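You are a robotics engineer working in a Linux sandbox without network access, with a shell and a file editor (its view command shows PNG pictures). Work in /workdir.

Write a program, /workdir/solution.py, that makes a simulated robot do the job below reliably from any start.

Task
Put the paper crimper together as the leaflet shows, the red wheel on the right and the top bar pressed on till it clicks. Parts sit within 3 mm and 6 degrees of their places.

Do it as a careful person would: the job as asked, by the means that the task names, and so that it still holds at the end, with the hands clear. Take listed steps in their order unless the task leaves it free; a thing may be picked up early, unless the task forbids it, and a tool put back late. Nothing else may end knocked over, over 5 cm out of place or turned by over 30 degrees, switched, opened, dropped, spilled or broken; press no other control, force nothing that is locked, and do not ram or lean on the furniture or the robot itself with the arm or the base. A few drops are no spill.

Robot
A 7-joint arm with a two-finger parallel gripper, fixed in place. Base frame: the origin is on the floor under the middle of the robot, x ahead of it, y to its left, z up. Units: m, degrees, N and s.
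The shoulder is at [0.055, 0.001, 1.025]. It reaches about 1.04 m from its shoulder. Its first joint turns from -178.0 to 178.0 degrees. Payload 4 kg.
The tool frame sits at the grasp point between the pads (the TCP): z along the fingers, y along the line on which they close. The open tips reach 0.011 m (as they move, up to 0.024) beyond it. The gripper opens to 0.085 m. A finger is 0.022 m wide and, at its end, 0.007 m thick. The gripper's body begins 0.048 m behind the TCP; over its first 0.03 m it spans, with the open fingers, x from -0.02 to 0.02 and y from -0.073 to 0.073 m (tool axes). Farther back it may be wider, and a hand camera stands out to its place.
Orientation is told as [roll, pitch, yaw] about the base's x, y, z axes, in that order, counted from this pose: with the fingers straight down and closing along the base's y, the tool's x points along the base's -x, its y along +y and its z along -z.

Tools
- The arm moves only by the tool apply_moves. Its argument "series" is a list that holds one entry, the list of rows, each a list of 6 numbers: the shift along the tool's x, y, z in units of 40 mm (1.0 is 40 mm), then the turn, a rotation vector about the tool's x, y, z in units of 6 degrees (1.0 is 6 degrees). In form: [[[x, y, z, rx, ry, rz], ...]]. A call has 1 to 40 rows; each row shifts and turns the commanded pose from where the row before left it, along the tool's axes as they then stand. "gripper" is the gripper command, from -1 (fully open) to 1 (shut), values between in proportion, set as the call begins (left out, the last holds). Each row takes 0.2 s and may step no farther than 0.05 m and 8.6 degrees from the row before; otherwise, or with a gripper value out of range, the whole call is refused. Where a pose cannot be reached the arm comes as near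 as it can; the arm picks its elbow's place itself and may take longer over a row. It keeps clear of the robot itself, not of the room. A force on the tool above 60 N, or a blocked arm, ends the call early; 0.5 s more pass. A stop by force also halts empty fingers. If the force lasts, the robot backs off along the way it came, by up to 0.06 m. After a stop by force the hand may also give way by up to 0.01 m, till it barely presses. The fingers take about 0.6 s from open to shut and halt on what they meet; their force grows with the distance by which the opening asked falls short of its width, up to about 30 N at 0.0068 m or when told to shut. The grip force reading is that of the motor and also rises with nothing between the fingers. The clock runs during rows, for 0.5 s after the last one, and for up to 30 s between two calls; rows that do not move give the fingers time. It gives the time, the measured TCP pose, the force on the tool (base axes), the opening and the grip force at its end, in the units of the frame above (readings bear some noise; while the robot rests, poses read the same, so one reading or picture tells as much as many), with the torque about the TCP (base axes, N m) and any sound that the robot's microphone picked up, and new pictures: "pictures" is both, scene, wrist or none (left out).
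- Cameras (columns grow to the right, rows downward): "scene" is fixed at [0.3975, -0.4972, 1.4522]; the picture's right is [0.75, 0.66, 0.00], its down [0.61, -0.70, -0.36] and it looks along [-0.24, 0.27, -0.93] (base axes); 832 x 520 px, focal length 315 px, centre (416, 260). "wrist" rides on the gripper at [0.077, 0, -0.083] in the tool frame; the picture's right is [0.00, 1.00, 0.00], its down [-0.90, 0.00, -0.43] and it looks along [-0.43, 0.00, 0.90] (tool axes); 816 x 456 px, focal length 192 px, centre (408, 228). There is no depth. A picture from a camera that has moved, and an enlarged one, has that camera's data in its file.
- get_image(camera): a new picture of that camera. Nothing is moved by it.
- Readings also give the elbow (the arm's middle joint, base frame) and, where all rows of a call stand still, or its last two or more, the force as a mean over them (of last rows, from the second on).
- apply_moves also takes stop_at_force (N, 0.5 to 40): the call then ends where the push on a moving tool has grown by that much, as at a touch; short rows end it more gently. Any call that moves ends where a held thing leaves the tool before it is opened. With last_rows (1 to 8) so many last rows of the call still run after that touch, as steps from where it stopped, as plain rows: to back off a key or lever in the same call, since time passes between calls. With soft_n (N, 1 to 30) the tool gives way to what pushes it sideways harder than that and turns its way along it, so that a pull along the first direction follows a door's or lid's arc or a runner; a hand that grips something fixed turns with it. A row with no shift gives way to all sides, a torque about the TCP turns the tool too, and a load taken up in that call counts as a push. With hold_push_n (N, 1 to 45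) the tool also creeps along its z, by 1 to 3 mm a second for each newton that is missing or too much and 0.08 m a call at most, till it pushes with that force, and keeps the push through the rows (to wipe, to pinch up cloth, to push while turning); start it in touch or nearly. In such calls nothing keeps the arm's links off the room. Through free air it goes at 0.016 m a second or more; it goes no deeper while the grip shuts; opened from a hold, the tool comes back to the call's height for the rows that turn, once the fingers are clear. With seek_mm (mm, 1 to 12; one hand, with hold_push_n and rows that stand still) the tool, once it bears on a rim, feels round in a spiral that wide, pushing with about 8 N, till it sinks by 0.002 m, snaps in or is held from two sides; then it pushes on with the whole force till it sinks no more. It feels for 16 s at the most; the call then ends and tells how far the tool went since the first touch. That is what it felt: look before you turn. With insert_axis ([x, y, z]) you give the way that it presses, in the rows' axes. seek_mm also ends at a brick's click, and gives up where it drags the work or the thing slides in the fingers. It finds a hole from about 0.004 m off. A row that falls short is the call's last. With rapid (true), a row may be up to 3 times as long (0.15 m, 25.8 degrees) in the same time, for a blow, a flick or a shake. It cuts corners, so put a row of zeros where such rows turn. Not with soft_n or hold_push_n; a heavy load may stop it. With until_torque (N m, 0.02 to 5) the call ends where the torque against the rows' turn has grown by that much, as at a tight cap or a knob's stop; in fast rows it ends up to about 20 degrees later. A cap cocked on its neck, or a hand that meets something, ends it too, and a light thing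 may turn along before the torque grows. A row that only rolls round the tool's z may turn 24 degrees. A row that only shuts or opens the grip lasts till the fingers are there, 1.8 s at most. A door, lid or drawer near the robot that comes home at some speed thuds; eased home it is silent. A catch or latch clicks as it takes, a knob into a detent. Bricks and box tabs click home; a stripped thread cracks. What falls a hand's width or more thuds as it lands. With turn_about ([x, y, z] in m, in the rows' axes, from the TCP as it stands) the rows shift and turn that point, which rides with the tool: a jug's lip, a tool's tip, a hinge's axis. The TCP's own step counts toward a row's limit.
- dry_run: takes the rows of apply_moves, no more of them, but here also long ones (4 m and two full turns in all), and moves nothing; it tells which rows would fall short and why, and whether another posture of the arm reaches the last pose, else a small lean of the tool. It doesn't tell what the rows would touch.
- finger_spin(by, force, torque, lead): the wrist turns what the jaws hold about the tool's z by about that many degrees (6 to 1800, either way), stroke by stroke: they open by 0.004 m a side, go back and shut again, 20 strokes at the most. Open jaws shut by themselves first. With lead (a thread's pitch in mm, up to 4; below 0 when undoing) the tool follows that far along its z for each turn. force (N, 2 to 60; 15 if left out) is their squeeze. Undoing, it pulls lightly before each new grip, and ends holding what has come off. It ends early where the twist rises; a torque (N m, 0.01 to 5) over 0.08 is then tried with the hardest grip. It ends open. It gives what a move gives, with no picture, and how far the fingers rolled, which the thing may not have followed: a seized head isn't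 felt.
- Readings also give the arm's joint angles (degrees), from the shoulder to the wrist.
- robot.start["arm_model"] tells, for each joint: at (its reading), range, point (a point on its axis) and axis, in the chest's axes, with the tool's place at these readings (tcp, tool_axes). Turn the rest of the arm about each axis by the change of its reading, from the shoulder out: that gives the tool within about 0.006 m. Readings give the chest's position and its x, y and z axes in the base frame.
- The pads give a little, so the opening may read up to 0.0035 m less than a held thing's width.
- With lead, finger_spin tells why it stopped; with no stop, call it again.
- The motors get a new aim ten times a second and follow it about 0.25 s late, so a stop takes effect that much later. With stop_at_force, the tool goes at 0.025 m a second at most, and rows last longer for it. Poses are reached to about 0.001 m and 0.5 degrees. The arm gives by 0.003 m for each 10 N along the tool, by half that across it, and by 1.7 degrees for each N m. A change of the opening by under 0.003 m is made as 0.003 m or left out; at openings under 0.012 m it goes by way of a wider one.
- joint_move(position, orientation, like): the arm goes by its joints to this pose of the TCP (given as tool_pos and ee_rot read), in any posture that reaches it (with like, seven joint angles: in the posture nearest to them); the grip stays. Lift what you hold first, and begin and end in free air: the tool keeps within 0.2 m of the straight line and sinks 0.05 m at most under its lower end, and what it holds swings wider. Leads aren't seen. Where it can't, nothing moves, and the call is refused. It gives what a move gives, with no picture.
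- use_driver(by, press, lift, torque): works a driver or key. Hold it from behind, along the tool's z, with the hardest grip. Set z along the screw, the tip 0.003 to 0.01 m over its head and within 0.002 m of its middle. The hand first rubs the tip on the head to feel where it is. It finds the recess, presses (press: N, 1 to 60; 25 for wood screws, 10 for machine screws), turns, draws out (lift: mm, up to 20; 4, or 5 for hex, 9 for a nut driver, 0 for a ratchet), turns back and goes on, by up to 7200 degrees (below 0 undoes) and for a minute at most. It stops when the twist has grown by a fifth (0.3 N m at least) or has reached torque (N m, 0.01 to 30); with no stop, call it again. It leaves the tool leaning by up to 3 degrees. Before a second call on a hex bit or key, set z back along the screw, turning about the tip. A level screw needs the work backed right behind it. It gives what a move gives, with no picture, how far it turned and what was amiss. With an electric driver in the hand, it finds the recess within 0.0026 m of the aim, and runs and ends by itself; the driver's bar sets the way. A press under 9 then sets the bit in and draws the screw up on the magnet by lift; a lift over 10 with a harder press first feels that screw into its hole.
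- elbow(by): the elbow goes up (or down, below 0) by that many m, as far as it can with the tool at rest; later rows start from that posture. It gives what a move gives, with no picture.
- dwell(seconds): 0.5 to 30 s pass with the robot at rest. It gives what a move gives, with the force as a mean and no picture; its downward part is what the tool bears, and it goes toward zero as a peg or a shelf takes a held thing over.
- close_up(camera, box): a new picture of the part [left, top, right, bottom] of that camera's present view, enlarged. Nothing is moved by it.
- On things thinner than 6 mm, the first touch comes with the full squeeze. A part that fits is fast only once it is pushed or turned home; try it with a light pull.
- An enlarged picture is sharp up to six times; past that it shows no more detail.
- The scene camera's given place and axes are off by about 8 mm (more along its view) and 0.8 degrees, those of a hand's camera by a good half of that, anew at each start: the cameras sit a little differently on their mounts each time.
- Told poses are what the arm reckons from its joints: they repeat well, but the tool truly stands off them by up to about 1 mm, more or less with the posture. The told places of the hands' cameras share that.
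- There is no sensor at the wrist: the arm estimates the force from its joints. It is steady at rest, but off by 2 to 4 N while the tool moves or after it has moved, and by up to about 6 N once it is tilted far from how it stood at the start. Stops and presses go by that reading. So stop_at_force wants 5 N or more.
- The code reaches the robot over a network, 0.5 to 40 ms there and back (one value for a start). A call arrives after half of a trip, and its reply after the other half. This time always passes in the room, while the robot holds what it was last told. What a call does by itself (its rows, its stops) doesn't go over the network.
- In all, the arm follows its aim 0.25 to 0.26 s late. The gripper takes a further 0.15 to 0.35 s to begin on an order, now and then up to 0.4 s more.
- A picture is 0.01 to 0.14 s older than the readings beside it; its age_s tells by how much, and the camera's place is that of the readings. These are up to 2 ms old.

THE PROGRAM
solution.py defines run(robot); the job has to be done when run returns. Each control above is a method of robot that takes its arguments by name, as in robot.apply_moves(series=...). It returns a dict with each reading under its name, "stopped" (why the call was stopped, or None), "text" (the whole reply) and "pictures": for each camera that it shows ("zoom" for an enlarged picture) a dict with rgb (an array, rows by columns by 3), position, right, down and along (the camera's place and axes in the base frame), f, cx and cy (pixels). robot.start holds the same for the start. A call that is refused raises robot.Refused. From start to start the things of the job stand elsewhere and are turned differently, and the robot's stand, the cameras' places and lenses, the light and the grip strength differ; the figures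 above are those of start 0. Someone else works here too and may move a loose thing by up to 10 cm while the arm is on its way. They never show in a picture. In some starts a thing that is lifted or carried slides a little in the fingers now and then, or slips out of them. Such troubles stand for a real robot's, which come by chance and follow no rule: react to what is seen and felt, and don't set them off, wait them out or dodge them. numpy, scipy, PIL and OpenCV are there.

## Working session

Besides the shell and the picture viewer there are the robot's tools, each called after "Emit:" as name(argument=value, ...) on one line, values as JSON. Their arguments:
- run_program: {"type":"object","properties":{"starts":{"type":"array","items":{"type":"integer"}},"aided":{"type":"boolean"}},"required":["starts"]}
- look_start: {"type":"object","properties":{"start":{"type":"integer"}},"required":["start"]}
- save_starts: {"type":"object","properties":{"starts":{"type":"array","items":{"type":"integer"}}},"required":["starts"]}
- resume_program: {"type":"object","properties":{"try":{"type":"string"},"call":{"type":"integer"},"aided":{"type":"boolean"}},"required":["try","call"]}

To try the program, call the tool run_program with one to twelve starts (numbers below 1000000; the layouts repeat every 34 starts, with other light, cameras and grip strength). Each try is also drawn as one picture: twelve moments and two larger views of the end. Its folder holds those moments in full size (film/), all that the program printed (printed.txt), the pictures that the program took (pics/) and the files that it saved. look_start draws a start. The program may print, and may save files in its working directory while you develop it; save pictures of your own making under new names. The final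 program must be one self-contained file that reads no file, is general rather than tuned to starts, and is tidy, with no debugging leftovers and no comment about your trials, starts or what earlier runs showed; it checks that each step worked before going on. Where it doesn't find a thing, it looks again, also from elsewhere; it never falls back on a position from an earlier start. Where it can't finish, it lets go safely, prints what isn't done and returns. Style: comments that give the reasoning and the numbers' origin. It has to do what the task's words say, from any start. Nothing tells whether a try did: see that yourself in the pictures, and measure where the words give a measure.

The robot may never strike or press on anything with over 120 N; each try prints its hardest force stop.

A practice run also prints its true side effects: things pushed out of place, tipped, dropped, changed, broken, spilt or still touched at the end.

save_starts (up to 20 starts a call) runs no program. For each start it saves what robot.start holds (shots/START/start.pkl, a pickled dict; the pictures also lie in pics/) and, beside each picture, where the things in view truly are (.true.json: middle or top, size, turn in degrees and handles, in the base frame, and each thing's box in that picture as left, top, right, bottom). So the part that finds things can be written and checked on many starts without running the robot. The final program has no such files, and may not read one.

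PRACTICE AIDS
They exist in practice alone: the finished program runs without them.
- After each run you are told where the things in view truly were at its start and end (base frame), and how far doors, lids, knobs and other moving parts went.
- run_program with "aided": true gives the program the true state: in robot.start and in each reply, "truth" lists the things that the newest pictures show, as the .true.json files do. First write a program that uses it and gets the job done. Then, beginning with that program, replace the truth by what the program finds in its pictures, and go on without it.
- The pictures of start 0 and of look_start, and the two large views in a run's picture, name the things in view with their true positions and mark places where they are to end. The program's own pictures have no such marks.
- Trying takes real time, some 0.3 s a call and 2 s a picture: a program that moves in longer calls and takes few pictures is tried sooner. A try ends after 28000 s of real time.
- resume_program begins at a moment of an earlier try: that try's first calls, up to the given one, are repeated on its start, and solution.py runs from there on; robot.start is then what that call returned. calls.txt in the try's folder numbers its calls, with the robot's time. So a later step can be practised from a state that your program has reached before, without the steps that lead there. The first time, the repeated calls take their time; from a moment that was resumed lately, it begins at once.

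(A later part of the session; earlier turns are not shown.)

View /tmp/a.png

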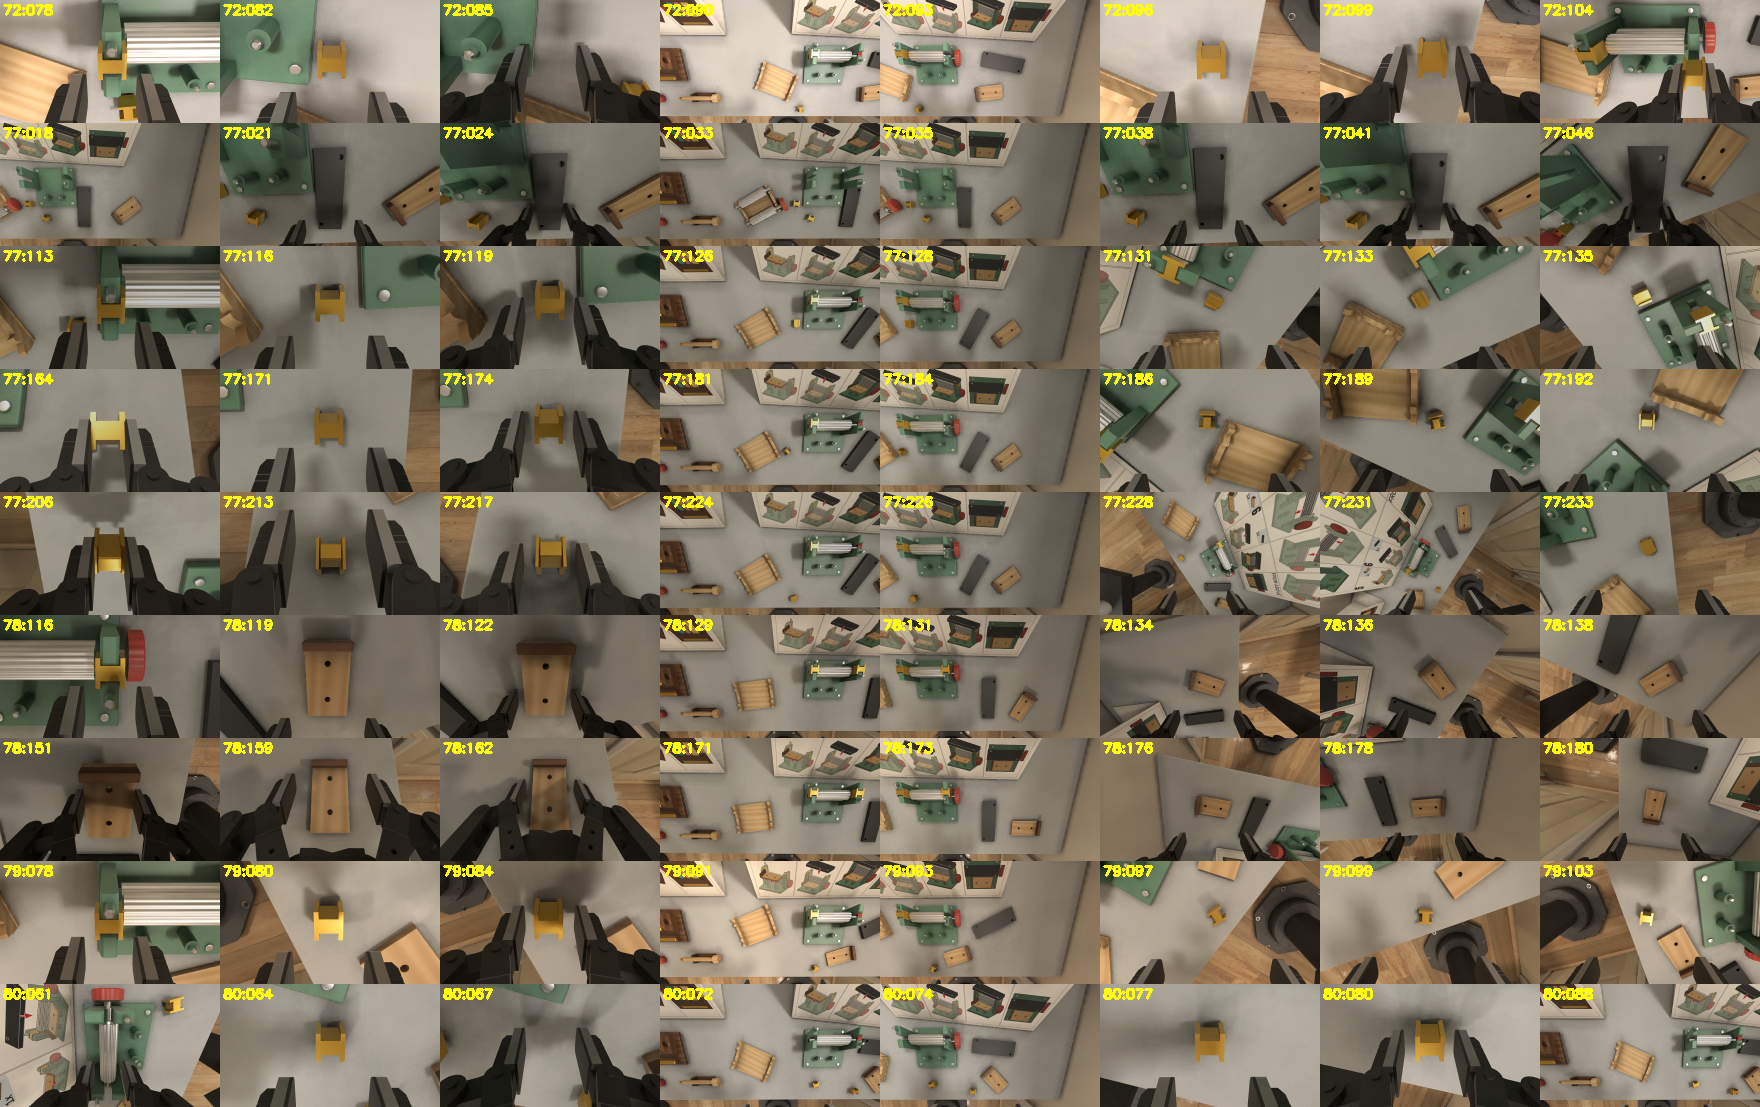

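View /tmp/b.png

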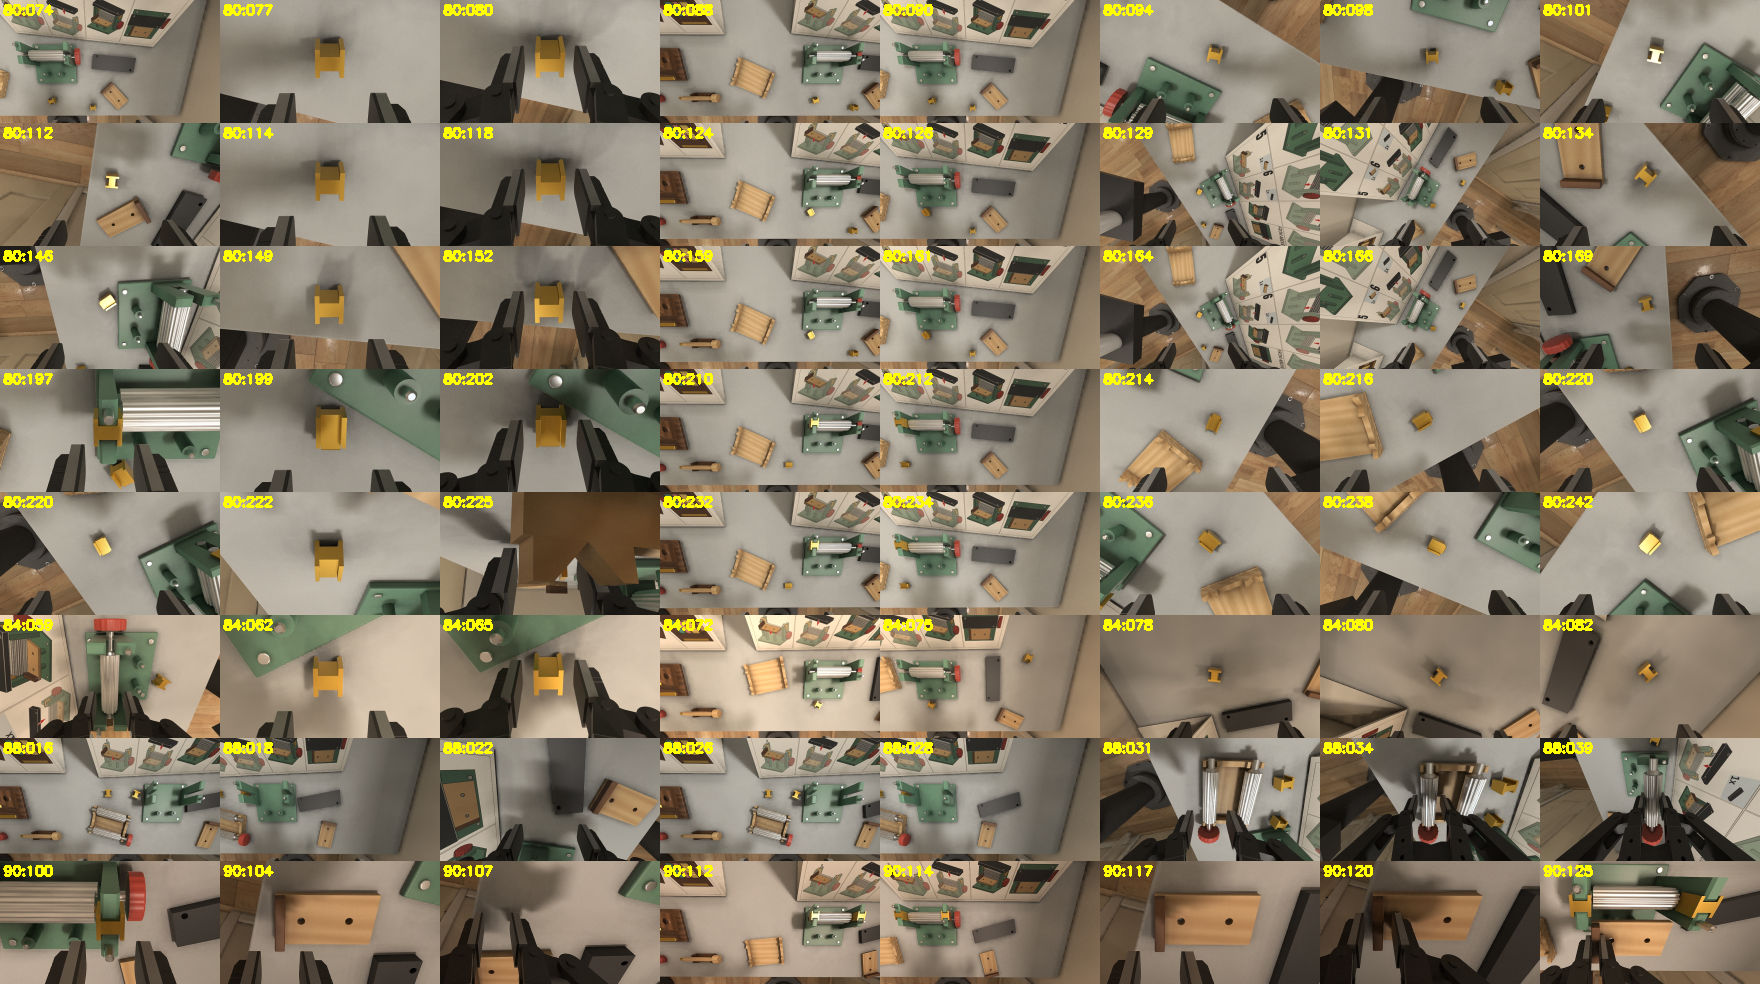

